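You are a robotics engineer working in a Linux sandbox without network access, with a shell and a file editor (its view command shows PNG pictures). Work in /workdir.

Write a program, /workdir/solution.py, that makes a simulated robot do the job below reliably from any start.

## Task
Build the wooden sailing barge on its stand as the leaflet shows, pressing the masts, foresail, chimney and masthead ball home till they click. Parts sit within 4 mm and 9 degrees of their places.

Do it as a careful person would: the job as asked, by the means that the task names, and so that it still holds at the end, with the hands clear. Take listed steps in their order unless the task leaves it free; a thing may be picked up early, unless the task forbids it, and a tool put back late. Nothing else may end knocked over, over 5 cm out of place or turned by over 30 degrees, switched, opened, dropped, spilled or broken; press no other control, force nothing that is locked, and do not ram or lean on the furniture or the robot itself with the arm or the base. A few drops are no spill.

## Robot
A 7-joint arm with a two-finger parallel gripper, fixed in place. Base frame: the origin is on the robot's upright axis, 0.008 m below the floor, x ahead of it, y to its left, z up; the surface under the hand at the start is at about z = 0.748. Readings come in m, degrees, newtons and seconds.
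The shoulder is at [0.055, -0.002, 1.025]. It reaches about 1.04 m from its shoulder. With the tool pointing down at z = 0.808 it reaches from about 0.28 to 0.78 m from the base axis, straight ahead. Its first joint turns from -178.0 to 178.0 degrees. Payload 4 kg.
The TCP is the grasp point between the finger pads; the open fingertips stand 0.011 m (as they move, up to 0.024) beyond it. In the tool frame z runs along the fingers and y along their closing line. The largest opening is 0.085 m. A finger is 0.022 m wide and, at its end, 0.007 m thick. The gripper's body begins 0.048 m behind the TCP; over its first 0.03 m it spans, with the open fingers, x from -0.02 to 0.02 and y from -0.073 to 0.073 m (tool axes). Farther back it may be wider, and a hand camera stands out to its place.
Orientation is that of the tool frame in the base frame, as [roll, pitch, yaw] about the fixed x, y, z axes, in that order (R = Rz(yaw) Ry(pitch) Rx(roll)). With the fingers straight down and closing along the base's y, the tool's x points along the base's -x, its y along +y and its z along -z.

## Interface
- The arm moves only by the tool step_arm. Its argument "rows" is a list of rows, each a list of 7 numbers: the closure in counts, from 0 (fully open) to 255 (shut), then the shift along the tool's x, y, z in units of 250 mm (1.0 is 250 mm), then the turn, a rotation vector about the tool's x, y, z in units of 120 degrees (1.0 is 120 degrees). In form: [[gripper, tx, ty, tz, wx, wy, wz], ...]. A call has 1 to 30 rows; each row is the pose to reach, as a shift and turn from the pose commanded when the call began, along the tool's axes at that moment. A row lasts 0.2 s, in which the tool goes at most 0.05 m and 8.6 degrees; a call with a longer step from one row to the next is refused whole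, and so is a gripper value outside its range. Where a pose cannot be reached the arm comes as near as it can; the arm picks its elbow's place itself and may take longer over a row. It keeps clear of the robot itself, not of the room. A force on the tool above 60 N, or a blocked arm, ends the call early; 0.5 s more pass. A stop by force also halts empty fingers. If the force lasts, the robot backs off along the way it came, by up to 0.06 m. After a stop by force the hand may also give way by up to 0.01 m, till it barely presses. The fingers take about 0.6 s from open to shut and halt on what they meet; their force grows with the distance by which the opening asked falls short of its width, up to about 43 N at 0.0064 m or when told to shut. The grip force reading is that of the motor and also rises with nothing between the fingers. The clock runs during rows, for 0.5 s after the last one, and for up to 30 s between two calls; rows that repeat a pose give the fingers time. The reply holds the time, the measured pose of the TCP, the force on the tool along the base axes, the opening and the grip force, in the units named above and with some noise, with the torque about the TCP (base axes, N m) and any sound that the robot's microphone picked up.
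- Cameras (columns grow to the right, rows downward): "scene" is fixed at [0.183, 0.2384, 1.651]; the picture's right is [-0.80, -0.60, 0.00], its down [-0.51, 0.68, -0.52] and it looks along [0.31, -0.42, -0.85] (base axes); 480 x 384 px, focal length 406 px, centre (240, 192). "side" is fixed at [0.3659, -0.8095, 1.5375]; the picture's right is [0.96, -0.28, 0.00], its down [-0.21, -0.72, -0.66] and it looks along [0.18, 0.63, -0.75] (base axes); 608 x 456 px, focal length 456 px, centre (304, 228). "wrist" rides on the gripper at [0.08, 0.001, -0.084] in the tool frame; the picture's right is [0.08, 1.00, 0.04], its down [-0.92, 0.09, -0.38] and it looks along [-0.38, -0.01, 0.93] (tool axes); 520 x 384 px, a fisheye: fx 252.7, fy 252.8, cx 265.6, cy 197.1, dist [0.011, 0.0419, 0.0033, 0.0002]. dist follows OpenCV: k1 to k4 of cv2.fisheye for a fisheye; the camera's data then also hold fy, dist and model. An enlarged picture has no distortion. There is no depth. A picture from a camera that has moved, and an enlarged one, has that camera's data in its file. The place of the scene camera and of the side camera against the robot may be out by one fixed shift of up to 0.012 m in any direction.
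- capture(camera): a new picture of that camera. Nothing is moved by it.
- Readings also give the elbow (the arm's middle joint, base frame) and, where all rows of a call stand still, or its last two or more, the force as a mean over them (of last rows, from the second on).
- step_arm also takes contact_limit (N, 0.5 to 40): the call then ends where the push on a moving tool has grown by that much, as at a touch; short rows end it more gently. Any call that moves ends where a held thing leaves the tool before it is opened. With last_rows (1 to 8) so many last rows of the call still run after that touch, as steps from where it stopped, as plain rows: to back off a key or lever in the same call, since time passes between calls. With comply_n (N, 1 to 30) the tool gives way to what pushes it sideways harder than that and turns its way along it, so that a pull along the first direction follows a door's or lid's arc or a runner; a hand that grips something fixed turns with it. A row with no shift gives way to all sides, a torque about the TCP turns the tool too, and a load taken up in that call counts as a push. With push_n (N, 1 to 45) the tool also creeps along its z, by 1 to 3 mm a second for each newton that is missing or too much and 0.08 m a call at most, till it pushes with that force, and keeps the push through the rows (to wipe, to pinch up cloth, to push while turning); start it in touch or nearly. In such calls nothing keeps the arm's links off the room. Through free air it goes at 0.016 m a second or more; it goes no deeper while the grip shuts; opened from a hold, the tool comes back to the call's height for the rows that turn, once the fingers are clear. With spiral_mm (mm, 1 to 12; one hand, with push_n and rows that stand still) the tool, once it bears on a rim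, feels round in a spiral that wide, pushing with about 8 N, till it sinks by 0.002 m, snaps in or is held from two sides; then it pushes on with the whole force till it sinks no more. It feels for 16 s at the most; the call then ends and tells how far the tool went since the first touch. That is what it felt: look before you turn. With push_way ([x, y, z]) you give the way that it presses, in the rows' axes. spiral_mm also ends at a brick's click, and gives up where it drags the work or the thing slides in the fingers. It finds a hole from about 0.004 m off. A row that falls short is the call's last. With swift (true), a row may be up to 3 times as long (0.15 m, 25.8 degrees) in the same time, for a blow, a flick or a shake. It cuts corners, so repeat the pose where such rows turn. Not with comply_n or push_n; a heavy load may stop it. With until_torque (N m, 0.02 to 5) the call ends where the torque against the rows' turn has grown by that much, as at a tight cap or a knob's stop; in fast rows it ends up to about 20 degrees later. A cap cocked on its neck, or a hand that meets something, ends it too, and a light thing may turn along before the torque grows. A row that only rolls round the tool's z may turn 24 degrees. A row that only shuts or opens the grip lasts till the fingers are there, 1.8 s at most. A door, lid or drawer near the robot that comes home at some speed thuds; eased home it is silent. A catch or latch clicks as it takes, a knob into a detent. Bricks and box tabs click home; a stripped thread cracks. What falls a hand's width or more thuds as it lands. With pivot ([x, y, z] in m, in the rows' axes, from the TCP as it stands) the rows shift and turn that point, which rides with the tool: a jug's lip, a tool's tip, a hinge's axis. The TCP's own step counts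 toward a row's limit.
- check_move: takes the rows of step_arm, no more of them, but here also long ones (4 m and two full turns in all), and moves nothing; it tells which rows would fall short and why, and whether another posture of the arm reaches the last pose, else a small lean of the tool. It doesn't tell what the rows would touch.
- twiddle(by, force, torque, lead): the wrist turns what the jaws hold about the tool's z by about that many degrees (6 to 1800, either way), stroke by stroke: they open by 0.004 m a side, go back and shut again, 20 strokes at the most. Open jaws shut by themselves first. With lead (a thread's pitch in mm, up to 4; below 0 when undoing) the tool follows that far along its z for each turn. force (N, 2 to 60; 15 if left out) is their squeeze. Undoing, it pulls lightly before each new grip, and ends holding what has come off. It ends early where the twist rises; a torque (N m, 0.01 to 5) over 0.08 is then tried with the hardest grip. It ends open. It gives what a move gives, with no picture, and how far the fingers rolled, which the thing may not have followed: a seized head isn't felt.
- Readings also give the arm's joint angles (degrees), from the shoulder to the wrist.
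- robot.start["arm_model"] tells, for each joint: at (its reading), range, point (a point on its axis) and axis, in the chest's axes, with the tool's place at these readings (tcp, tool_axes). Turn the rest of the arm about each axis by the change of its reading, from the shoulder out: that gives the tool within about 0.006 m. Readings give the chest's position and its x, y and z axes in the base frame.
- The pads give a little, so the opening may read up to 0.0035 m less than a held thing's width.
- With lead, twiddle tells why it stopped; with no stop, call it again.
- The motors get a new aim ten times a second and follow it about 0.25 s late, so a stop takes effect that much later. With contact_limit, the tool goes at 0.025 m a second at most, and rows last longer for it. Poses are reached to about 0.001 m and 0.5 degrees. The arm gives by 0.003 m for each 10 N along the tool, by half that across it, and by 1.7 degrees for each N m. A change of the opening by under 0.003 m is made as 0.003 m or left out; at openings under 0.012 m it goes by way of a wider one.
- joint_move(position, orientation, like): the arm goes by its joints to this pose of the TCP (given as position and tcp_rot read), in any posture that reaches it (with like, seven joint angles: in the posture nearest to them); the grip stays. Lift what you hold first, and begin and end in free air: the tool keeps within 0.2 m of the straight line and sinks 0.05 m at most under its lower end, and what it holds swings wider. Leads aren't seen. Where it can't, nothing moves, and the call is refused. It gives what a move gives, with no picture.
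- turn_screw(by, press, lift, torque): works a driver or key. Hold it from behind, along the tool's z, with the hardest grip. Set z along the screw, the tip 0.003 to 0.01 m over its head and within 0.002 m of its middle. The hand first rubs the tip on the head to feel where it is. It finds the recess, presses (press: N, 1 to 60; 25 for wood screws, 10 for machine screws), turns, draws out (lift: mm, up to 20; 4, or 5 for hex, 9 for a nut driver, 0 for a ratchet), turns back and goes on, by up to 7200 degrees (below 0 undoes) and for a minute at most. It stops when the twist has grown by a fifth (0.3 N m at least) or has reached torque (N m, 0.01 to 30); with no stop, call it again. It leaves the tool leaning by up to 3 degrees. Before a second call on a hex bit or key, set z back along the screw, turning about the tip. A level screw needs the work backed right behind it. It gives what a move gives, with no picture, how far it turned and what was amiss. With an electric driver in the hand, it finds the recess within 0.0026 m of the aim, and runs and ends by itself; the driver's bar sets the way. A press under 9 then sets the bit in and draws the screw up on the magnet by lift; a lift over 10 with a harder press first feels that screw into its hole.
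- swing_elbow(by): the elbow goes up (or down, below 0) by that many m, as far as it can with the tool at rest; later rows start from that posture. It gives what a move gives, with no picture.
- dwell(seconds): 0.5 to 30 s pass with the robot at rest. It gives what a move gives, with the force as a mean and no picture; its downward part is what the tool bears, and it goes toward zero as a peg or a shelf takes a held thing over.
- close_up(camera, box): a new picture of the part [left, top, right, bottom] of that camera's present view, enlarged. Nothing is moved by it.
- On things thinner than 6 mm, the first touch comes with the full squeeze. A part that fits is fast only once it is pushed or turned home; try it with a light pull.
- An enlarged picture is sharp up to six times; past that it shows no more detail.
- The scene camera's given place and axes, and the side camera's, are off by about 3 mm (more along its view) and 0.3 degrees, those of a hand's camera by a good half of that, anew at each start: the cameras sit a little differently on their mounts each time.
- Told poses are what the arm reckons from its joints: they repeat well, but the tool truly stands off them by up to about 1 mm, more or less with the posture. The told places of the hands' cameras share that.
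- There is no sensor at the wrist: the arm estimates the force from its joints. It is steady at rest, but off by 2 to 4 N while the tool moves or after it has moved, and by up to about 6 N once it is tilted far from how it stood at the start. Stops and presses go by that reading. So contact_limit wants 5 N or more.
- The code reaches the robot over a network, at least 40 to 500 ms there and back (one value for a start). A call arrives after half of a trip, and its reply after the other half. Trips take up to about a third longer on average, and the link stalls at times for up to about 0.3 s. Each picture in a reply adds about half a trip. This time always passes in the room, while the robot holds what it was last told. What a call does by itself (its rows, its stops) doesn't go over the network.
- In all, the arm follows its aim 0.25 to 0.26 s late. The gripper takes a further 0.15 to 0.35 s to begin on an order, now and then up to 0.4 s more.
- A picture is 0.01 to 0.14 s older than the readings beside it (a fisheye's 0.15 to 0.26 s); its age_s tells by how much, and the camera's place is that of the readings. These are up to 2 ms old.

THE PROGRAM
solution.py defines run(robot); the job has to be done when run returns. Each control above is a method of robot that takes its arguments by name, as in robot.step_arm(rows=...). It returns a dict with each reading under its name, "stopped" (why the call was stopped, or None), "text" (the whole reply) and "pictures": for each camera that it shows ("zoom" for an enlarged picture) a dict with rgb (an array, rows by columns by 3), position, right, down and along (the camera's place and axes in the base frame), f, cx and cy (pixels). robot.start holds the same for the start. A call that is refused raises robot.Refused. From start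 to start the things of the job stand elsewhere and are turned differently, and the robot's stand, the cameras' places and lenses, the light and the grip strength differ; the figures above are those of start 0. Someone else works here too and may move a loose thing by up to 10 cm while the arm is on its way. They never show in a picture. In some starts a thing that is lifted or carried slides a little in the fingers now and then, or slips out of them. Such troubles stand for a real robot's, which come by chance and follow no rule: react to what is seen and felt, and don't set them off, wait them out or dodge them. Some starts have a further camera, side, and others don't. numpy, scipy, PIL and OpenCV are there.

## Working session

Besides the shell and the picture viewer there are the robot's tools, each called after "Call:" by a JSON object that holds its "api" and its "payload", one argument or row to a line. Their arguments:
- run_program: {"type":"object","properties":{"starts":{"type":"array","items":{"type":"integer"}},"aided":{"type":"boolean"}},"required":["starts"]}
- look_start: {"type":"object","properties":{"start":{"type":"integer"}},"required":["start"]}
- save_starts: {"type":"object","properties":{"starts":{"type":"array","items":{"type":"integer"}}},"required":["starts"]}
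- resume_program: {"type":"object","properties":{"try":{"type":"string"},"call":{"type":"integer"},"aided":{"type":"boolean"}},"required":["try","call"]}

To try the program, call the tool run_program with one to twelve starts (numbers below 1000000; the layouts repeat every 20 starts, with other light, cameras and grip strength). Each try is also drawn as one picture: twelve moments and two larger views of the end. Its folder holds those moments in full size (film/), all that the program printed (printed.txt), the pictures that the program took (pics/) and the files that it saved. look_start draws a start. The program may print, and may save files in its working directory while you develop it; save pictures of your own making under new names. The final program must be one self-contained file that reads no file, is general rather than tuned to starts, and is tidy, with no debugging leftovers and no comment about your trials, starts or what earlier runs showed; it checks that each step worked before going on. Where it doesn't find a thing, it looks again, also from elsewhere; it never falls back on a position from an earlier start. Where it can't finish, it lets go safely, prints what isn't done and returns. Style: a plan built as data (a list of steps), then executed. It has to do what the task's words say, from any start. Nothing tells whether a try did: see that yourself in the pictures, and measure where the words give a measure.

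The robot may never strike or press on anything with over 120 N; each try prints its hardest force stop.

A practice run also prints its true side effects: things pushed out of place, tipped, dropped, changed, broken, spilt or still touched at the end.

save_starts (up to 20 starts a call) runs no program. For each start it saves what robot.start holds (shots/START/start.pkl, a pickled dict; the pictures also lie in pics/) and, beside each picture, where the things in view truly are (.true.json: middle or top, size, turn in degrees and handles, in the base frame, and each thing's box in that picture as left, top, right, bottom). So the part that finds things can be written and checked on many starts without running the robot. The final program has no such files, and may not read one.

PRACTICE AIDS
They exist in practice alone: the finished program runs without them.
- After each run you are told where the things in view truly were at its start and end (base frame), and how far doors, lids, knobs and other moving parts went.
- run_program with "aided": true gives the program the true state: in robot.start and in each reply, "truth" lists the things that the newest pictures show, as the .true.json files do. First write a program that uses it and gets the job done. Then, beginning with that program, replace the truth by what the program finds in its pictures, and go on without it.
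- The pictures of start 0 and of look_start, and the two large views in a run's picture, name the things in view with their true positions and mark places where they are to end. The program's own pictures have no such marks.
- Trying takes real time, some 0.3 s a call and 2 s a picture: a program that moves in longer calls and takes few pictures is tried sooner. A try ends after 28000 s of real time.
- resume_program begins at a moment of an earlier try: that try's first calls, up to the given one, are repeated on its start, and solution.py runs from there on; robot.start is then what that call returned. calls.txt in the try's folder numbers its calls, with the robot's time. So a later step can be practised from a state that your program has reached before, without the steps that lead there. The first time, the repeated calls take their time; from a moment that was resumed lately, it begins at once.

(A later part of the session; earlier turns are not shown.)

```bash
cd /workdir && ls && wc -l src/*.py dev/*.py && cat build.sh && cat src/a_geometry.py src/b_kit.py
```

```text
build.sh
dev
pics
runs
shots
solution.py
src
start0
stats0.py
   231 src/a_geometry.py
   139 src/b_kit.py
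   187 src/c_vision.py
   140 src/d_arm.py
   138 src/e_bench.py
   187 src/f_spot.py
   129 src/g_grasp.py
    94 src/h_hand.py
    35 src/i_survey.py
   297 src/j_build.py
    62 dev/collect_base.py
    15 dev/fit_ball.py
    10 dev/fit_barrel.py
    16 dev/fit_hull.py
    34 dev/fit_parts.py
    12 dev/fit_stand.py
    17 dev/leaf.py
    44 dev/lib.py
    15 dev/mont.py
    26 dev/ortho.py
    98 dev/pm.py
    54 dev/rec.py
     4 dev/sub.py
     9 dev/t_board.py
    24 dev/t_plan.py
    13 dev/t_spot.py
    10 dev/t_un.py
     4 dev/t_v.py
    11 dev/x_survey.py
  2055 total
#!/bin/bash
# ./build.sh dev  -> with recorder;  ./build.sh -> final
cd /workdir
if [ "$1" = dev ]; then cat src/*.py $2 dev/rec.py > solution.py; else cat src/*.py | grep -v '# DEV$' > solution.py; fi
python3 -m py_compile solution.py && wc -l solution.py
"""Builds the wooden sailing barge on its stand, in the order of the leaflet.

Every piece has a small edge model that is fitted to the hand camera's pictures.
Lengths are in millimetres and angles in degrees; poses are 4 x 4 matrices in the base frame.
"""
import functools
import itertools
from collections import namedtuple

import cv2
import numpy as np
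from scipy.spatial import ConvexHull, cKDTree
from scipy.spatial.transform import Rotation

# ---------------------------------------------------------------- poses

X, Y, Z = np.eye(3)


def unit(v):
    v = np.asarray(v, float)
    return v / np.maximum(np.linalg.norm(v, axis=-1, keepdims=True), 1e-9)


def turn(axis, degrees):
    return cv2.Rodrigues(unit(axis) * np.radians(degrees))[0]


def turn_vector(rotation):
    return Rotation.from_matrix(rotation).as_rotvec(degrees=True)


def angle(a, b):
    return np.degrees(np.arccos(np.clip(unit(a) @ unit(b), -1, 1)))


def turn_onto(a, b):
    axis = np.cross(a, b)
    if np.linalg.norm(axis) < 1e-9:
        axis = np.cross(a, X if abs(unit(a)[0]) < 0.9 else Y)
    return turn(axis, angle(a, b))


def pose(position=(0, 0, 0), rotation=np.eye(3)):
    T = np.zeros(np.shape(rotation)[:-2] + (4, 4))
    T[..., :3, :3], T[..., :3, 3], T[..., 3, 3] = rotation, position, 1
    return T


def inverse(T):
    return pose(-T[:3, :3].T @ T[:3, 3], T[:3, :3].T)


def apply(T, points):
    return np.asarray(points, float) @ T[:3, :3].T + T[:3, 3]


def shifted(T, shift):
    return pose(T[:3, 3] + shift, T[:3, :3])


def turned_about(T, point, rotation):
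    return pose(point + rotation @ (T[:3, 3] - point), rotation @ T[:3, :3])


def apart(A, B):
    """The distance and the angle between two poses."""
    return np.linalg.norm(A[:3, 3] - B[:3, 3]), np.linalg.norm(turn_vector(A[:3, :3].T @ B[:3, :3]))


def between(A, B, share):
    first, last = Rotation.from_matrix(A[:3, :3]), Rotation.from_matrix(B[:3, :3])
    return pose(A[:3, 3] + share * (B[:3, 3] - A[:3, 3]), (first * (first.inv() * last) ** share).as_matrix())


# ---------------------------------------------------------------- shapes

Piece = namedtuple("Piece", "rings colour kind")


def oblong(x0, x1, y0, y1):
    return np.array([(x0, y0), (x1, y0), (x1, y1), (x0, y1)], float)


def square(side, x=0.0, y=0.0):
    return oblong(-side / 2, side / 2, -side / 2, side / 2) + (x, y)


def circle(diameter, x=0.0, y=0.0, sides=20):
    a = np.arange(sides) * 2 * np.pi / sides
    return np.c_[np.cos(a), np.sin(a)] * diameter / 2 + (x, y)


def at_height(outline, z):
    return np.c_[outline, np.full(len(outline), float(z))]


def stack(colour, *levels, kind="solid"):
    """A convex solid through outlines at rising heights."""
    return Piece(np.array([at_height(outline, z) for outline, z in levels]), colour, kind)


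def prism(colour, outline, z0, z1):
    return stack(colour, (outline, z0), (outline, z1))


def turned(colour, *profile):
    """A solid of revolution through pairs of diameter and height."""
    return stack(colour, *[(circle(diameter), z) for diameter, z in profile])


def plate(colour, outline, y0, y1):
    """An upright plate with a convex outline in x and z."""
    return Piece(np.array([[(x, y, z) for x, z in outline] for y in (y0, y1)], float), colour, "solid")


def peg(shape, width, tip, x, y, z0, z1, taper):
    return stack("wood", (shape(width, x, y), z0), (shape(width, x, y), z1 - taper), (shape(tip, x, y), z1))


def mouth(outline, z):
    """The rim of a hole in a level face."""
    return Piece(at_height(outline, z)[None], None, "mark")


def porthole(diameter, x, y, z):
    return Piece(at_height(circle(diameter, x, z), y)[None][..., [0, 2, 1]], None, "mark")


def piece_faces(piece):
    """Outward normals of a piece's side faces (band, side, 3) and of its two ends."""
    rings = piece.rings
    ahead = np.roll(rings, -1, axis=1)
    sides = unit(np.cross(ahead[1:] - rings[:-1], rings[1:] - ahead[:-1]))
    end = unit(np.cross(rings[0], ahead[0]).sum(0))
    if piece.kind == "solid" and end @ (rings[-1].mean(0) - rings[0].mean(0)) < 0:
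        sides, end = -sides, -end
    return sides, end


def piece_edges(piece):
    """Rows of start, end and the normals of the two faces that meet in an edge."""
    rings = piece.rings
    ahead = np.roll(rings, -1, axis=1)
    sides, end = piece_faces(piece)
    cap = np.broadcast_to(end, rings[:1].shape)
    if piece.kind == "mark":
        return np.stack([rings, ahead, cap, -cap], 2).reshape(-1, 4, 3)
    bands = np.concatenate([-cap, sides, cap] if piece.kind == "solid" else [sides[-1:], sides, sides[-1:]])
    around = np.stack([rings, ahead, bands[:-1], bands[1:]], 2)
    along = np.stack([rings[:-1], rings[1:], sides, np.roll(sides, 1, axis=1)], 2)
    return np.concatenate([around, along]).reshape(-1, 4, 3)


def piece_skin(piece, spacing):
    """Points spread over a piece's surface, with their normals."""
    rings = piece.rings
    ahead = np.roll(rings, -1, axis=1)
    sides, end = piece_faces(piece)
    corners = [np.stack([rings[:-1], ahead[:-1], ahead[1:]], 2), np.stack([rings[:-1], ahead[1:], rings[1:]], 2)]
    normals = [sides, sides]
    for k, sign in ((0, -1), (-1, 1)) if piece.kind == "solid" else ():
        corners.append(np.stack([rings[k], ahead[k], np.broadcast_to(rings[k].mean(0), rings[k].shape)], 1)[None])
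        normals.append(np.broadcast_to(sign * end, rings[:1].shape))
    corners, normals = np.concatenate(corners).reshape(-1, 3, 3), np.concatenate(normals).reshape(-1, 3)
    legs = corners[:, 1:] - corners[:, :1]
    area = np.cumsum(np.linalg.norm(np.cross(legs[:, 0], legs[:, 1]), axis=1) / 2)
    count = np.arange(int(area[-1] / spacing ** 2) + 1)
    face = np.searchsorted(area, (count + 0.5) / len(count) * area[-1])
    share = (0.5 + count[:, None] * (0.7548777, 0.5698403)) % 1
    share = np.where(share.sum(1, keepdims=True) > 1, 1 - share, share)
    return corners[face, 0] + np.einsum("nk,nkj->nj", share, legs[face]), normals[face]


class Shape:
    """A rigid thing made of pieces: its edges for fitting and its skin for colours and collisions."""

    def __init__(self, pieces, scale=1.0, spacing=1.0):
        self.pieces = [p._replace(rings=p.rings * scale) for p in pieces]
        self.edges = np.concatenate([piece_edges(p) for p in self.pieces])
        start, end, first, second = self.edges.transpose(1, 0, 2)
        count = np.maximum(1, np.round(np.linalg.norm(end - start, axis=1) / spacing)).astype(int)
        self.edge_of = np.repeat(np.arange(len(count)), count)
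        self.share = np.concatenate([(np.arange(n) + 0.5) / n for n in count])[:, None]
        self.dots = start[self.edge_of] + self.share * (end - start)[self.edge_of]
        self.tangents = unit(end - start)[self.edge_of]
        self.lengths = (np.linalg.norm(end - start, axis=1) / count)[self.edge_of]
        self.sharp = (first * second).sum(1) < np.cos(np.radians(35))
        bodies = [p for p in self.pieces if p.kind != "mark"]
        self.solids = [p.rings.reshape(-1, 3) for p in bodies]
        self.walls = [np.unique(ConvexHull(p.rings.reshape(-1, 3)).equations.round(4), axis=0)
                      for p in bodies if p.kind == "solid"]
        self.corners = np.concatenate(self.solids)
        self.middle = (self.corners.min(0) + self.corners.max(0)) / 2
        self.radius = np.linalg.norm(self.corners - self.middle, axis=1).max()
        skins = [piece_skin(p, 2.0 * spacing) for p in bodies]
        skin, normals = (np.concatenate(a) for a in zip(*skins))
        colours = np.concatenate([[p.colour] * len(s[0]) for p, s in zip(bodies, skins)])
        outside = ~self.contains(skin + 0.3 * normals)
        self.skin, self.normals, self.colours = skin[outside], normals[outside], colours[outside]
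        cloud = np.concatenate([self.corners, self.dots[self.sharp[self.edge_of]], self.skin])
        self.cloud = cloud[np.unique(np.floor(cloud / 3.5), axis=0, return_index=True)[1]]
        self.boxes = np.array([np.c_[solid.min(0), solid.max(0)] for solid in self.solids])

    def contains(self, points, margin=0.0):
        inside = np.zeros(len(points), bool)
        for walls in self.walls:
            inside |= (points @ walls[:, :3].T + walls[:, 3]).max(1) < margin
        return inside

    def hides(self, points, eye, margin=-0.15):
        """Which of the points this shape hides from the eye; all in the shape's own frame."""
        hidden = np.zeros(len(points), bool)
        for walls in self.walls:
            here = walls[:, :3] @ points.T + walls[:, 3:] - margin
            rate = (walls[:, :3] @ eye + walls[:, 3] - margin)[:, None] - here + 1e-9
            crossing = -here / rate
            hidden |= np.where(rate < 0, crossing, 0).max(0, initial=0) < np.where(rate > 0, crossing, 1).min(0)
        return hidden

    def visible_dots(self, eye, most=400):
        """Indices of edge dots that show from the eye, evenly spread along the edges."""
        sight = unit(eye - self.edges[:, 0])
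        first, second = (self.edges[:, 2] * sight).sum(1), (self.edges[:, 3] * sight).sum(1)
        outline = (first > 0) != (second > 0)
        index = np.flatnonzero((outline | (self.sharp & (np.minimum(first, second) > 0.08)))[self.edge_of])
        run = np.cumsum(self.lengths[index])
        index = index[np.unique(np.searchsorted(run, (np.arange(most) + 0.5) / most * run[-1]))]
        return index[~self.hides(self.dots[index], eye)]


# ---------------------------------------------------------------- the kit and the plan
# The hull's frame has its origin on the deck, x towards the bow and y to port. A seated part has the
# same axes, with its origin at the foot of its hole or post. The kit's true size is measured on the hull.

WATER, TABLE = -49.6, -58.3
BOARD, RIM = (-342.5, 326.0, -199.8, 123.6), 10.4
HOLDERS = {"main mast": (303, 76.7, 21.7), "foresail": (303, -9.5, 19.7), "small mast": (-243, 76.7, 19.7)}
ROUND = 24

Grip = namedtuple("Grip", "axis box")
Design = namedtuple("Design", "pieces turns lead grips")
Step = namedtuple("Step", "part host place clicks")


def hull_pieces():
    side = [(-166, 34.5), (-132.45, 44.1), (-94.2, 47.95), (78.25, 47.95), (111.75, 42.2), (137.6, 30.65),
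            (157, 16.1), (169, 3)]
    deck = np.array([(x, -y) for x, y in side] + side[::-1])
    pieces = [stack("wood", (deck * (0.9, 0.8), -30), (deck, 0))]
    for x, y in ((-155.4, 0), (11.16, 38.3), (11.16, -38.3)):
        pieces.append(peg(square, 6.78, 3.27, x, y, 0, 19.2, 2.83))
    for (x, height), y in itertools.product(((-88.36, 19.24), (118.38, 17.3)), (-15.3, 15.3)):
        pieces.append(peg(circle, 5.63, 2.47, x, y, 0, height, 3.7))
    for x, outer, inner in ((-122.83, 16, 10.85), (45.63, 17.9, 12.77), (143.28, 16, 10.85)):
        pieces += [prism("green", square(outer, x), 0, 17.3), mouth(square(inner, x), 17.3)]
    for x0, x1 in ((-58.15, 24.96), (67.21, 96.75)):
        foot, top = oblong(x0, x1, -16.66, 16.66), oblong(x0 + 1.9, x1 - 1.9, -14.75, 14.75)
        pieces.append(stack("wood", (foot, 0), (foot, 3.65), (top, 6.9)))
    return pieces


def board_pieces():
    """The board first, then the hull's stand, the masts' holders and the bare posts."""
    pieces = [prism("wood", oblong(*BOARD), TABLE, WATER), prism("wood", oblong(-118, 118, -46, 46), WATER, -40)]
    pieces += [prism("wood", square(side, x, y), WATER, WATER + 23) for x, y, side in HOLDERS.values()]
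    pieces.append(prism("wood", square(7.7, -243), WATER, WATER + 30))
    for x, y, offset in ((-264.5, -96, 4), (-242, -158, 0), (293.5, -158, 0)):
        pieces += [prism("wood", square(16, x, y), WATER, WATER + 34),
                   peg(square, 6.75, 3.3, x + offset, y, WATER + 34, WATER + 52, 2.8)]
    return pieces


def leeboard(side):
    blade = [(8.53, 14.58), (-8.94, 14.58), (-63.02, -2.51), (-66.65, -13.62), (-57.52, -26.41), (8.53, 1.91)]
    inner, joint, outer = side * np.array([-8.55, 10.45, 16.15])
    return Design([prism("wood", oblong(-8.53, 8.53, *sorted((inner, joint))), 0, 14.87), mouth(square(7.56), 14.87),
                   mouth(square(9.2), 0), plate("wood", blade, joint, outer)], 1, 19.2,
                  [Grip(Y, (-8.5, 8.5, inner, outer, 0, 14.8)), Grip(X, (-8.53, 8.53, inner, joint, 0, 14.8)),
                   Grip(turn(Y, -20.4) @ Z, (-40, -8, joint, outer, -2.9, 18.0))])


def mast_grips(side, z0, z1, axes=(X, Y)):
    return [Grip(axis, (-side / 2, side / 2, -side / 2, side / 2, z0, z1)) for axis in axes]


# turns: in how many turns about z a part looks alike. lead: how far it slides to its seat.
# A grip closes along its axis on two faces of its box, which is turned with a slanting axis.
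KIT = {
    "port leeboard": leeboard(1),
    "starboard leeboard": leeboard(-1),
    "rudder": Design(
        [prism("white", oblong(-11.86, 8.56, -8.56, 8.56), 0, 14.9), mouth(square(7.5), 14.9), mouth(square(9.2), 0),
         plate("white", [(-12, -28.47), (-12, 14.54), (-19.08, 14.54), (-41.93, -13.89), (-41.93, -28.47)], -3.73, 3.73)],
        1, 19.2, [Grip(Y, (-11.8, 8.5, -8.56, 8.56, 0, 14.9)), Grip(X, (-41.93, -12, -3.7, 3.7, -28.4, -13.9)),
                  Grip(Z, (-11.8, 8.5, -8.5, 8.5, 0, 14.9))]),
    "windlass": Design(
        [prism("blue", oblong(-8.52, 8.52, *span), 0, 18.82) for span in ((8.75, 21.9), (-21.9, -8.75))]
        + [plate("blue", circle(13.37, 0, 10.85), -8.75, 8.75)]
        + [mouth(circle(width, 0, y), z) for y in (-15.3, 15.3) for width, z in ((8.6, 0), (7.07, 18.82))],
        2, 17.3, [Grip(Y, (-8.5, 8.5, -21.9, 21.9, 0, 18.8)), Grip(X, (-8.52, 8.52, 8.8, 21.9, 0, 18.8))]),
    "short hatch cover": Design(
        [prism("green", oblong(-18.9, 18.9, -20.78, 20.78), 0, 15.05), mouth(oblong(-15.5, 15.5, -17.4, 17.4), 0),
         peg(circle, 12.26, 5.57, 0, 0, 15.05, 27.87, 7.25)],
        2, 6.9, [Grip(axis, (-18.9, 18.9, -20.78, 20.78, 0, 15)) for axis in (X, Y)]),
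    "long hatch cover": Design(
        [prism("green", oblong(-45.62, 45.62, -20.76, 20.76), 0, 15), mouth(oblong(-42.2, 42.2, -17.4, 17.4), 0)]
        + [peg(circle, 5.67, 2.5, 22.6 * k, 0, 15, 28.7, 3.45) for k in (-1.5, -0.5, 0.5, 1.5)],
        2, 6.9, [Grip(Y, (x - 15, x + 15, -20.76, 20.76, 0, 15)) for x in (0, 25)]),
    "deck cabin": Design(
        [prism("white", oblong(-19.07, 19.07, -24.84, 24.84), 0, 20.42), peg(circle, 5.64, 2.54, 0, 0, 20.42, 31.24, 3.64)]
        + [mouth(circle(width, 0, y), z) for y in (-15.33, 15.33) for width, z in ((8.5, 0), (6.94, 20.42))]
        + [porthole(8.2, x, y, 10.8) for x in (-9.58, 9.58) for y in (-24.84, 24.84)],
        2, 19.2, [Grip(axis, (-19.07, 19.07, -24.84, 24.84, 0, 20.4)) for axis in (X, Y)]),
    "barrel": Design(
        [turned("wood", (15.83, 0), (18.64, 4.6), (19.13, 11.5), (18.64, 18.4), (15.83, 23.02)),
         turned("black", (17.8, 2.9), (18.73, 4.78)), turned("black", (18.73, 18.24), (17.8, 20.12)),
         mouth(circle(8.4), 0), mouth(circle(6.8), 23.02)],
        ROUND, 13.7, [Grip(Y, (-2, 2, -9.55, 9.55, 5, 18))]),
    "lifebuoy": Design(
        [Piece(np.array([at_height(circle(24.44 + 10.6 * np.cos(a), sides=24), 5.3 + 5.3 * np.sin(a))
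                         for a in np.linspace(0, 2 * np.pi, 17)]), "striped", "ring")],
        ROUND, 12.8, [Grip(Y, (-2, 2, -17.5, 17.5, 2, 8.6))]),
    "chimney": Design(
        [prism("black", circle(13.47), 0, 22.16), prism("black", circle(16.35), 22.16, 26.04),
         mouth(circle(8.1), 0), mouth(circle(6.54), 26.04)],
        ROUND, 10.8, [Grip(Y, (-2, 2, -8.17, 8.17, 14, 26))]),
    "foresail": Design(
        [prism("wood", square(7.67), 0, 44),
         plate("white", [(-3.8, 33.45), (-3.8, 43.3), (-81.35, 121.6), (-74.5, 35.3)], -1.82, 1.82)],
        1, 17.3, mast_grips(7.67, 24, 44, [Y])),
    "main mast": Design(
        [prism("wood", square(9.6), 0, 124.6), prism("wood", square(15.24), 124.6, 127.5),
         prism("wood", square(7.72), 127.5, 160.9), peg(circle, 5.75, 2.6, 0, 0, 160.9, 172, 3.66),
         plate("rust", [(-4.8, 44.9), (-4.8, 121), (-84.3, 128.6), (-107.2, 42.9)], -1.84, 1.84)],
        1, 17.3, mast_grips(7.72, 130, 160) + mast_grips(9.6, 85, 115, [Y])),
    "small mast": Design(
        [prism("wood", square(7.71), 0, 100),
         plate("rust", [(-3.85, 37.9), (-3.85, 87.3), (-44.1, 102.6), (-57.5, 35.9)], -1.84, 1.84)],
        1, 17.3, mast_grips(7.71, 72, 100, [Y]) + mast_grips(7.71, 80, 100, [X])),
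    "topsail": Design(
        [prism("wood", square(15.13), 0, 33), mouth(square(8.52), 33), mouth(square(10.1), 0),
         plate("ochre", [(-7.56, 33), (-81.8, 6.44), (-7.56, 1.08)], -1.82, 1.82)],
        1, 44.5, mast_grips(15.13, 8, 33, [Y]) + [Grip(Z, (-7.5, 7.5, -7.5, 7.5, 0, 33))]),
    "masthead ball": Design(
        [turned("red", (13.3, 0), (17.9, 4.1), (18.5, 8.5), (16.55, 13.7), (8, 18)), mouth(circle(8), 0)],
        ROUND, 11.1, [Grip(Y, (-2, 2, -9.0, 9.0, 3, 13))]),
}

PLAN = [
    Step("port leeboard", "hull", (11.16, 38.3, 0), False),
    Step("starboard leeboard", "hull", (11.16, -38.3, 0), False),
    Step("rudder", "hull", (-155.4, 0, 0), False),
    Step("windlass", "hull", (118.38, 0, 0), False),
    Step("short hatch cover", "hull", (81.98, 0, 0), False),
    Step("long hatch cover", "hull", (-16.6, 0, 0), False),
    Step("deck cabin", "hull", (-88.36, 0, 0), False),
    Step("barrel", "long hatch cover", (-33.9, 0, 15), False),
    Step("barrel", "long hatch cover", (-11.3, 0, 15), False),
    Step("barrel", "long hatch cover", (11.3, 0, 15), False),
    Step("barrel", "long hatch cover", (33.9, 0, 15), False),
    Step("lifebuoy", "short hatch cover", (0, 0, 15.05), False),
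    Step("chimney", "deck cabin", (0, 0, 20.42), True),
    Step("foresail", "hull", (143.28, 0, 0), True),
    Step("main mast", "hull", (45.63, 0, 0), True),
    Step("small mast", "hull", (-122.83, 0, 0), True),
    Step("topsail", "main mast", (0, 0, 127.5), False),
    Step("masthead ball", "main mast", (0, 0, 160.9), True),
]
```

```bash
cd /workdir && cat src/c_vision.py src/d_arm.py
```

```text
# ---------------------------------------------------------------- pictures and edge fitting

Match = namedtuple("Match", "index normal offset strength rising miss")


class View:
    """An undistorted picture, with the camera's pose and the tool's pose when it was taken."""

    def __init__(self, picture, tool, mount=np.eye(4)):
        axes = np.array([picture["right"], picture["down"], picture["along"]], float).T
        self.told = pose(np.array(picture["position"]) * 1000, Rotation.from_matrix(axes).as_matrix())
        self.tool = tool
        self.remount(mount)
        self.f = picture["f"]
        self.centre = np.array([picture["cx"], picture["cy"]]) - 0.5
        self.rgb = np.asarray(picture["rgb"])
        self.size = np.array(self.rgb.shape[1::-1])
        self.smooth = cv2.GaussianBlur(self.rgb.astype(np.float32), (0, 0), 1.0)
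        self.covered = np.zeros(self.rgb.shape[:2], np.uint8)

    def remount(self, mount):
        """Corrects the camera's told pose by a small motion in the tool's frame."""
        self.camera = self.tool @ mount @ inverse(self.tool) @ self.told
        self.eye = self.camera[:3, 3]

    def project(self, points):
        local = (points - self.eye) @ self.camera[:3, :3]
        return local[..., :2] / np.maximum(local[..., 2:], 5.0) * self.f + self.centre

    def rays(self, pixels):
        flat = (np.asarray(pixels, float) - self.centre) / self.f
        return unit(np.concatenate([flat, np.ones_like(flat[..., :1])], -1) @ self.camera[:3, :3].T)

    def on_level(self, pixels, z):
        rays = self.rays(pixels)
        return self.eye + rays * (z - self.eye[2]) / np.minimum(rays[..., 2:], -0.02)

    def zoom_at(self, point):
        """Pixels per millimetre at a point."""
        return self.f / max((point - self.eye) @ self.camera[:3, 2], 5.0)

    def shows(self, pixels, border=4):
        inside = ((pixels > border) & (pixels < self.size - 1 - border)).all(-1)
        return inside & (self.pick(self.covered, pixels) == 0)

    def pick(self, image, pixels):
        at = np.clip(np.rint(pixels).astype(int), 0, self.size - 1)
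        return image[at[..., 1], at[..., 0]]

    def paint(self, mask, solids, grow=0):
        for corners in solids:
            outline = cv2.convexHull(np.rint(self.project(corners)).astype(np.int32))
            cv2.fillConvexPoly(mask, outline, 1)
            if grow:
                cv2.polylines(mask, [outline], True, 1, 2 * int(grow) + 1)
        return mask


def in_sight(points, view, blockers):
    """Which points lie in the picture, and behind none of the blockers (pairs of shape and pose)."""
    keep = view.shows(view.project(points))
    sight = unit(points - view.eye)
    for other, at in blockers:
        offset = apply(at, other.middle) - view.eye
        test = keep & (offset @ offset - (sight @ offset) ** 2 < other.radius ** 2)
        if test.any():
            keep[test] = ~other.hides(apply(inverse(at), points[test]), apply(inverse(at), view.eye))
    return keep


def match_edges(shape, T, view, reach, most=400, blockers=()):
    """Looks across each visible model edge, up to reach mm, for the likeliest edge in the picture."""
    index = shape.visible_dots(apply(inverse(T), view.eye), most)
    points = apply(T, shape.dots[index])
    keep = in_sight(points, view, blockers)
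    index, points = index[keep], points[keep]
    if len(index) < 5:
        return None
    pixels = view.project(points)
    along = unit(view.project(points + 0.1 * shape.tangents[index] @ T[:3, :3].T) - pixels)
    normal = along[:, ::-1] * (1, -1)
    span = int(np.clip(reach * view.zoom_at(points.mean(0)), 3, 40))
    steps = np.arange(-span - 2, span + 3)
    grid = (pixels[:, None, None] + steps[:, None] * normal[:, None, None]
            + np.array([-2, 0, 2])[:, None, None] * along[:, None, None]).astype(np.float32)
    strips = cv2.remap(view.smooth, grid.reshape(len(index), -1, 2), None, cv2.INTER_LINEAR,
                       borderMode=cv2.BORDER_REPLICATE).reshape(len(index), 3, -1, 3)
    profile = strips.mean(1)
    change = (profile[:, 2:] - profile[:, :-2]) / 2
    across = np.linalg.norm(change, axis=2)
    aslant = np.linalg.norm(strips[:, 2, 2:-2] - strips[:, 0, 2:-2], axis=2) / 4
    middle = across[:, 1:-1]
    peak = (middle >= across[:, :-2]) & (middle >= across[:, 2:]) & (aslant < 0.45 * middle + 0.3)
    merit = np.where(peak, middle / (middle + 6.0), 0) * np.exp(-0.8 * (steps[2:-2] / span) ** 2)
    rows, best = np.arange(len(index)), merit.argmax(1)
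    before, top, after = (across[rows, best + k] for k in range(3))
    miss = best - span + np.clip((before - after) / (2 * (before - 2 * top + after) - 1e-6), -0.5, 0.5)
    strength = np.where(peak[rows, best] & view.shows(pixels + miss[:, None] * normal), top, 0)
    return Match(index, normal, (pixels * normal).sum(1) + miss, strength,
                 np.sign(change[rows, best].sum(1)), miss)


def edge_errors(shape, T, view, match):
    """The matched dots, their distances from their picture edges, and how those grow as the dots move."""
    points = apply(T, shape.dots[match.index])
    local = (points - view.eye) @ view.camera[:3, :3]
    flat = local[:, :2] / local[:, 2:]
    error = ((flat * view.f + view.centre) * match.normal).sum(1) - match.offset
    slope = np.c_[match.normal, -(flat * match.normal).sum(1)] * view.f / local[:, 2:]
    return points, error, slope @ view.camera[:3, :3].T


def edge_weights(match, error, tolerance):
    return match.strength ** 2 / (match.strength ** 2 + 6.0) / (1 + (error / tolerance) ** 2) ** 2


def trust(shift, tilt, axes=np.eye(3)):
    """How firmly a pose is known beforehand: spreads in mm and degrees along and about the given axes."""
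    weight = np.zeros((6, 6))
    weight[:3, :3] = axes / np.square(np.broadcast_to(shift, 3)) @ axes.T
    weight[3:, 3:] = axes / np.square(np.radians(np.broadcast_to(tilt, 3))) @ axes.T
    return weight


def fit_pose(shape, T, views, prior, reaches=(3.0, 1.5, 0.8), anchor=None, pivot=None, most=300, blockers=()):
    """Moves a shape till its edges lie on those of the pictures; the prior ties it to the anchor pose."""
    anchor = T if anchor is None else anchor
    pivot = shape.middle if pivot is None else pivot
    for reach in reaches:
        matches = [(view, match_edges(shape, T, view, reach, most, blockers)) for view in views]
        for narrowing in (1.0, 0.6, 0.35):
            centre = apply(T, pivot)
            away = np.r_[centre - apply(anchor, pivot), cv2.Rodrigues(T[:3, :3] @ anchor[:3, :3].T)[0].ravel()]
            matrix, pull = prior.copy(), prior @ away
            for view, match in matches:
                if match is not None:
                    points, error, slope = edge_errors(shape, T, view, match)
                    tolerance = max(1.2, reach * narrowing * view.zoom_at(centre))
                    weight = edge_weights(match, error, tolerance) * min(1, 60 / len(error)) / tolerance
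                    rows = np.c_[slope, np.cross(points - centre, slope)]
                    matrix += rows.T * weight @ rows
                    pull += rows.T @ (weight * error)
            step = -np.linalg.solve(matrix, pull)
            T = shifted(turned_about(T, centre, cv2.Rodrigues(step[3:])[0]), step[:3])
    return T


def edge_support(shape, T, views, blockers=()):
    """The share of a shape's visible edges that the pictures bear out."""
    found = []
    for view in views:
        match = match_edges(shape, T, view, 0.6, 300, blockers)
        if match is not None:
            tolerance = max(1.3, 0.45 * view.zoom_at(apply(T, shape.middle)))
            found.append(match.strength ** 2 / (match.strength ** 2 + 3.0) * np.exp(-(match.miss / tolerance) ** 4))
    return float(np.concatenate(found).mean()) if found else 0.0


class EdgeChart:
    """For each of twelve directions, how near every pixel is to a picture edge that runs that way."""

    def __init__(self, view, spread):
        self.view = view
        across, down = (cv2.Sobel(view.smooth, cv2.CV_32F, *order) for order in ((1, 0), (0, 1)))
        edges = cv2.Canny(np.int16(across), np.int16(down), 18, 40, L2gradient=True) > 0
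        heading = np.arctan2(2 * (across * down).sum(2), (across ** 2 - down ** 2).sum(2)) / (2 * np.pi) * 12
        self.nearness = np.array([
            np.exp(-(cv2.distanceTransform(np.uint8(~(edges & (abs((heading - k + 6) % 12 - 6) < 1.3))),
                                           cv2.DIST_L2, 3).clip(0, 5 * spread) / spread) ** 2) for k in range(12)])
        self.nearness[:, view.covered > 0] = 0.3
        self.nearness = np.uint8(self.nearness * 255)

    def best_shift(self, shape, T, shifts, most=90):
        """The score and pose of the shift that brings a shape's edges nearest to the picture's."""
        view = self.view
        index = shape.visible_dots(apply(inverse(T), view.eye), most)
        points = apply(T, shape.dots[index])
        pixels = view.project(points)
        along = view.project(points + 0.1 * shape.tangents[index] @ T[:3, :3].T) - pixels
        heading = np.rint(np.arctan2(along[:, 0], -along[:, 1]) / np.pi * 12).astype(int) % 12
        middle = points.mean(0)
        cells, offsets = (np.rint(p).astype(int) @ (1, view.size[0])
                          for p in (pixels, view.project(middle + shifts) - view.project(middle)))
        scores = self.nearness.take((cells + heading * view.size.prod())[:, None] + offsets, mode="clip").mean(0) / 255
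        return scores.max(), shifted(T, shifts[scores.argmax()])


# ---------------------------------------------------------------- the arm and the hand

UPPER_ARM, FOREARM, WRIST_TO_TCP = 420.8, 314.3, 309.5
FULL_OPENING = 85.2
DOWNWARD = turn(X, 180)


class Trouble(Exception):
    """A step did not work out as intended."""


class Lost(Trouble):
    """A step cannot be done however often it is tried."""


def ramp(value, start, end):
    """Nothing up to start, rising to one at end, and infinite beyond."""
    share = (value - start) / (end - start)
    return np.where(share > 1, np.inf, np.maximum(share, 0) ** 2)


def fingertip(opening):
    """How far the fingertips stand beyond the TCP."""
    return np.sqrt(57.5 ** 2 - (opening / 2 - 5.7) ** 2) - 32.8


def finger_boxes(opening):
    half, tip = opening / 2, fingertip(opening)
    boxes = np.array([(-11, 11, half, half + 7.5, tip - 38, tip), (-8, 8, half, half + 14, tip - 45, tip - 4),
                      (-20, 20, min(half + 2, 8), half + 32, -60, tip - 38)]).reshape(-1, 3, 2)
    return np.concatenate([boxes, np.sort(boxes * [[1], [-1], [1]])])


def box_corners(boxes):
    return np.stack([boxes[:, range(3), ends] for ends in itertools.product((0, 1), repeat=3)], 1)


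class Arm:
    """Moves the tool, and knows which poses suit the arm and how much room the hand takes."""

    def __init__(self, robot):
        self.robot = robot
        self.sounds = []
        self.note(robot.start)
        self.aim, self.rests = self.tool, 1
        self.closure = 0.0
        self.shoulder = (np.array(robot.start["chest position"]) + robot.start["arm_model"]["point"][0] * (X + Y)) * 1000
        x, y, z = apply(inverse(self.tool), np.array(robot.start["pictures"]["wrist"]["position"]) * 1000)
        self.body = np.array([(-22, 22, -75, 75, -95, -46), (-41, 41, -48, 48, -145, -62), (-52, 52, -52, 52, -350, -138),
                              (35, 96, -50, 50, -176, -128), (-63, -35, -18, 18, -125, -75),
                              (35, x + 26, y - 21, y + 21, -128, z + 13)]).reshape(-1, 3, 2)

    def note(self, reply):
        self.tool = pose(np.array(reply["position"]) * 1000,
                         Rotation.from_euler("xyz", reply["tcp_rot"], degrees=True).as_matrix())
        self.opening = reply["opening"] * 1000
        self.force = np.array(reply["force"])
        self.joints = np.array(reply["joint angles"])
        self.sounds += [sound for sound in ("click", "thud") if sound in reply.get("text", "")]

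    def boxes(self, opening):
        return np.concatenate([finger_boxes(opening), self.body])

    def joints_for(self, tools):
        """The joint angles, with the elbow straight up, for one tool pose or an array of them."""
        def twist(a, b, axis):
            return np.arctan2((np.cross(a, b) * axis).sum(-1), (a * b).sum(-1))

        ahead = tools[..., :3, 2]
        x, y, z = np.moveaxis(tools[..., :3, 3] - WRIST_TO_TCP * ahead - self.shoulder, -1, 0)
        bearing, out = np.arctan2(y, x), np.hypot(x, y)
        bend = np.arccos(np.clip((out ** 2 + z ** 2 - UPPER_ARM ** 2 - FOREARM ** 2) / (2 * UPPER_ARM * FOREARM), -1, 1))
        stoop = np.arctan2(out, z) - np.arctan2(FOREARM * np.sin(bend), UPPER_ARM + FOREARM * np.cos(bend))
        outward = np.stack([np.cos(bearing), np.sin(bearing), 0 * x], -1)
        forearm = np.sin(stoop + bend)[..., None] * outward + np.cos(stoop + bend)[..., None] * Z
        hinge = unit(np.cross(forearm, ahead))
        return np.degrees(np.stack([bearing, stoop, 0 * x, bend, twist(np.cross(Z, outward), hinge, -forearm),
                                    twist(forearm, ahead, hinge), twist(hinge, -tools[..., :3, 1], -ahead)], -1))

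    def strain(self, tools):
        """Zero for easy poses, growing towards the arm's limits, and infinite beyond them."""
        _, stoop, _, bend, swivel, flex, roll = np.moveaxis(self.joints_for(tools), -1, 0)
        return (ramp(bend, 45, 17) + ramp(bend, 120, 136) + ramp(stoop + bend, 170, 190) + ramp(abs(swivel), 90, 135)
                + ramp(flex, 32, 14) + ramp(flex, 98, 113) + ramp(abs(roll), 125, 160))

    def polar(self, tool):
        """Bearing, radius and height of a pose, the tool's lean and its spin, all as seen from the shoulder."""
        x, y, _ = tool[:3, 3] - self.shoulder
        bearing = np.degrees(np.arctan2(y, x))
        rotation = turn(Z, -bearing) @ tool[:3, :3]
        lean = turn_onto(-Z, rotation[:, 2])
        front = lean.T @ rotation[:, 0]
        return np.r_[bearing, np.hypot(x, y), tool[2, 3], turn_vector(lean)[:2], np.degrees(np.arctan2(front[1], front[0]))]

    def from_polar(self, values):
        bearing, radius, height, roll, pitch, spin = np.atleast_2d(values).T
        swing = Rotation.from_rotvec(bearing[:, None] * Z, degrees=True)
        lean = Rotation.from_rotvec(np.c_[roll, pitch, 0 * roll], degrees=True)
        return pose(swing.apply(np.c_[radius, 0 * radius, height]) + self.shoulder * (X + Y),
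                    (swing * lean * Rotation.from_rotvec(spin[:, None] * Z, degrees=True)).as_matrix() @ DOWNWARD)

    def follow(self, poses, **options):
        """Takes the tool through the poses, one a row; tells whether it got to the last of them."""
        for first in range(0, len(poses), 30):
            steps = inverse(self.aim) @ np.array(poses[first:first + 30])
            reply = self.robot.step_arm(rows=[np.r_[self.closure, T[:3, 3] / 250, turn_vector(T[:3, :3]) / 120].tolist()
                                              for T in steps], **options)
            self.note(reply)
            self.aim = self.aim @ steps[-1]
            shift, swing = apart(self.aim, self.tool)
            if reply["stopped"] or shift > 6 or swing > 3:
                self.aim, self.rests = self.tool, 1
                return False
            self.rests += 1
            self.aim = between(self.aim, self.tool, max(1 / self.rests, 0.25 if shift < 1.3 else 1))
        return True

    def move(self, goal, stride=25.0, **options):
        shift, swing = apart(self.aim, goal)
        count = int(max(shift / stride, swing / 7.5)) + 1
        return self.follow([between(self.aim, goal, (k + 1) / count) for k in range(count)], **options)

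    def press(self, force, **options):
        """Pushes straight down with a force, from where the tool touches."""
        self.follow([self.aim] * 6, push_n=force, push_way=(-self.aim[2, :3]).tolist(), **options)
        self.aim, self.rests = self.tool, 0

    def jump(self, goal):
        """Goes by the joints, ending with the elbow up."""
        self.note(self.robot.joint_move(position=(goal[:3, 3] / 1000).tolist(), like=self.joints_for(goal).tolist(),
                                        orientation=Rotation.from_matrix(goal[:3, :3]).as_euler("xyz", degrees=True).tolist()))
        self.aim, self.rests = self.tool, 1

    def set_fingers(self, opening):
        closure = float(np.clip((FULL_OPENING - opening) / FULL_OPENING * 255, 0, 255))
        if closure != self.closure:
            self.closure = closure
            self.follow([self.aim] * 2)
```

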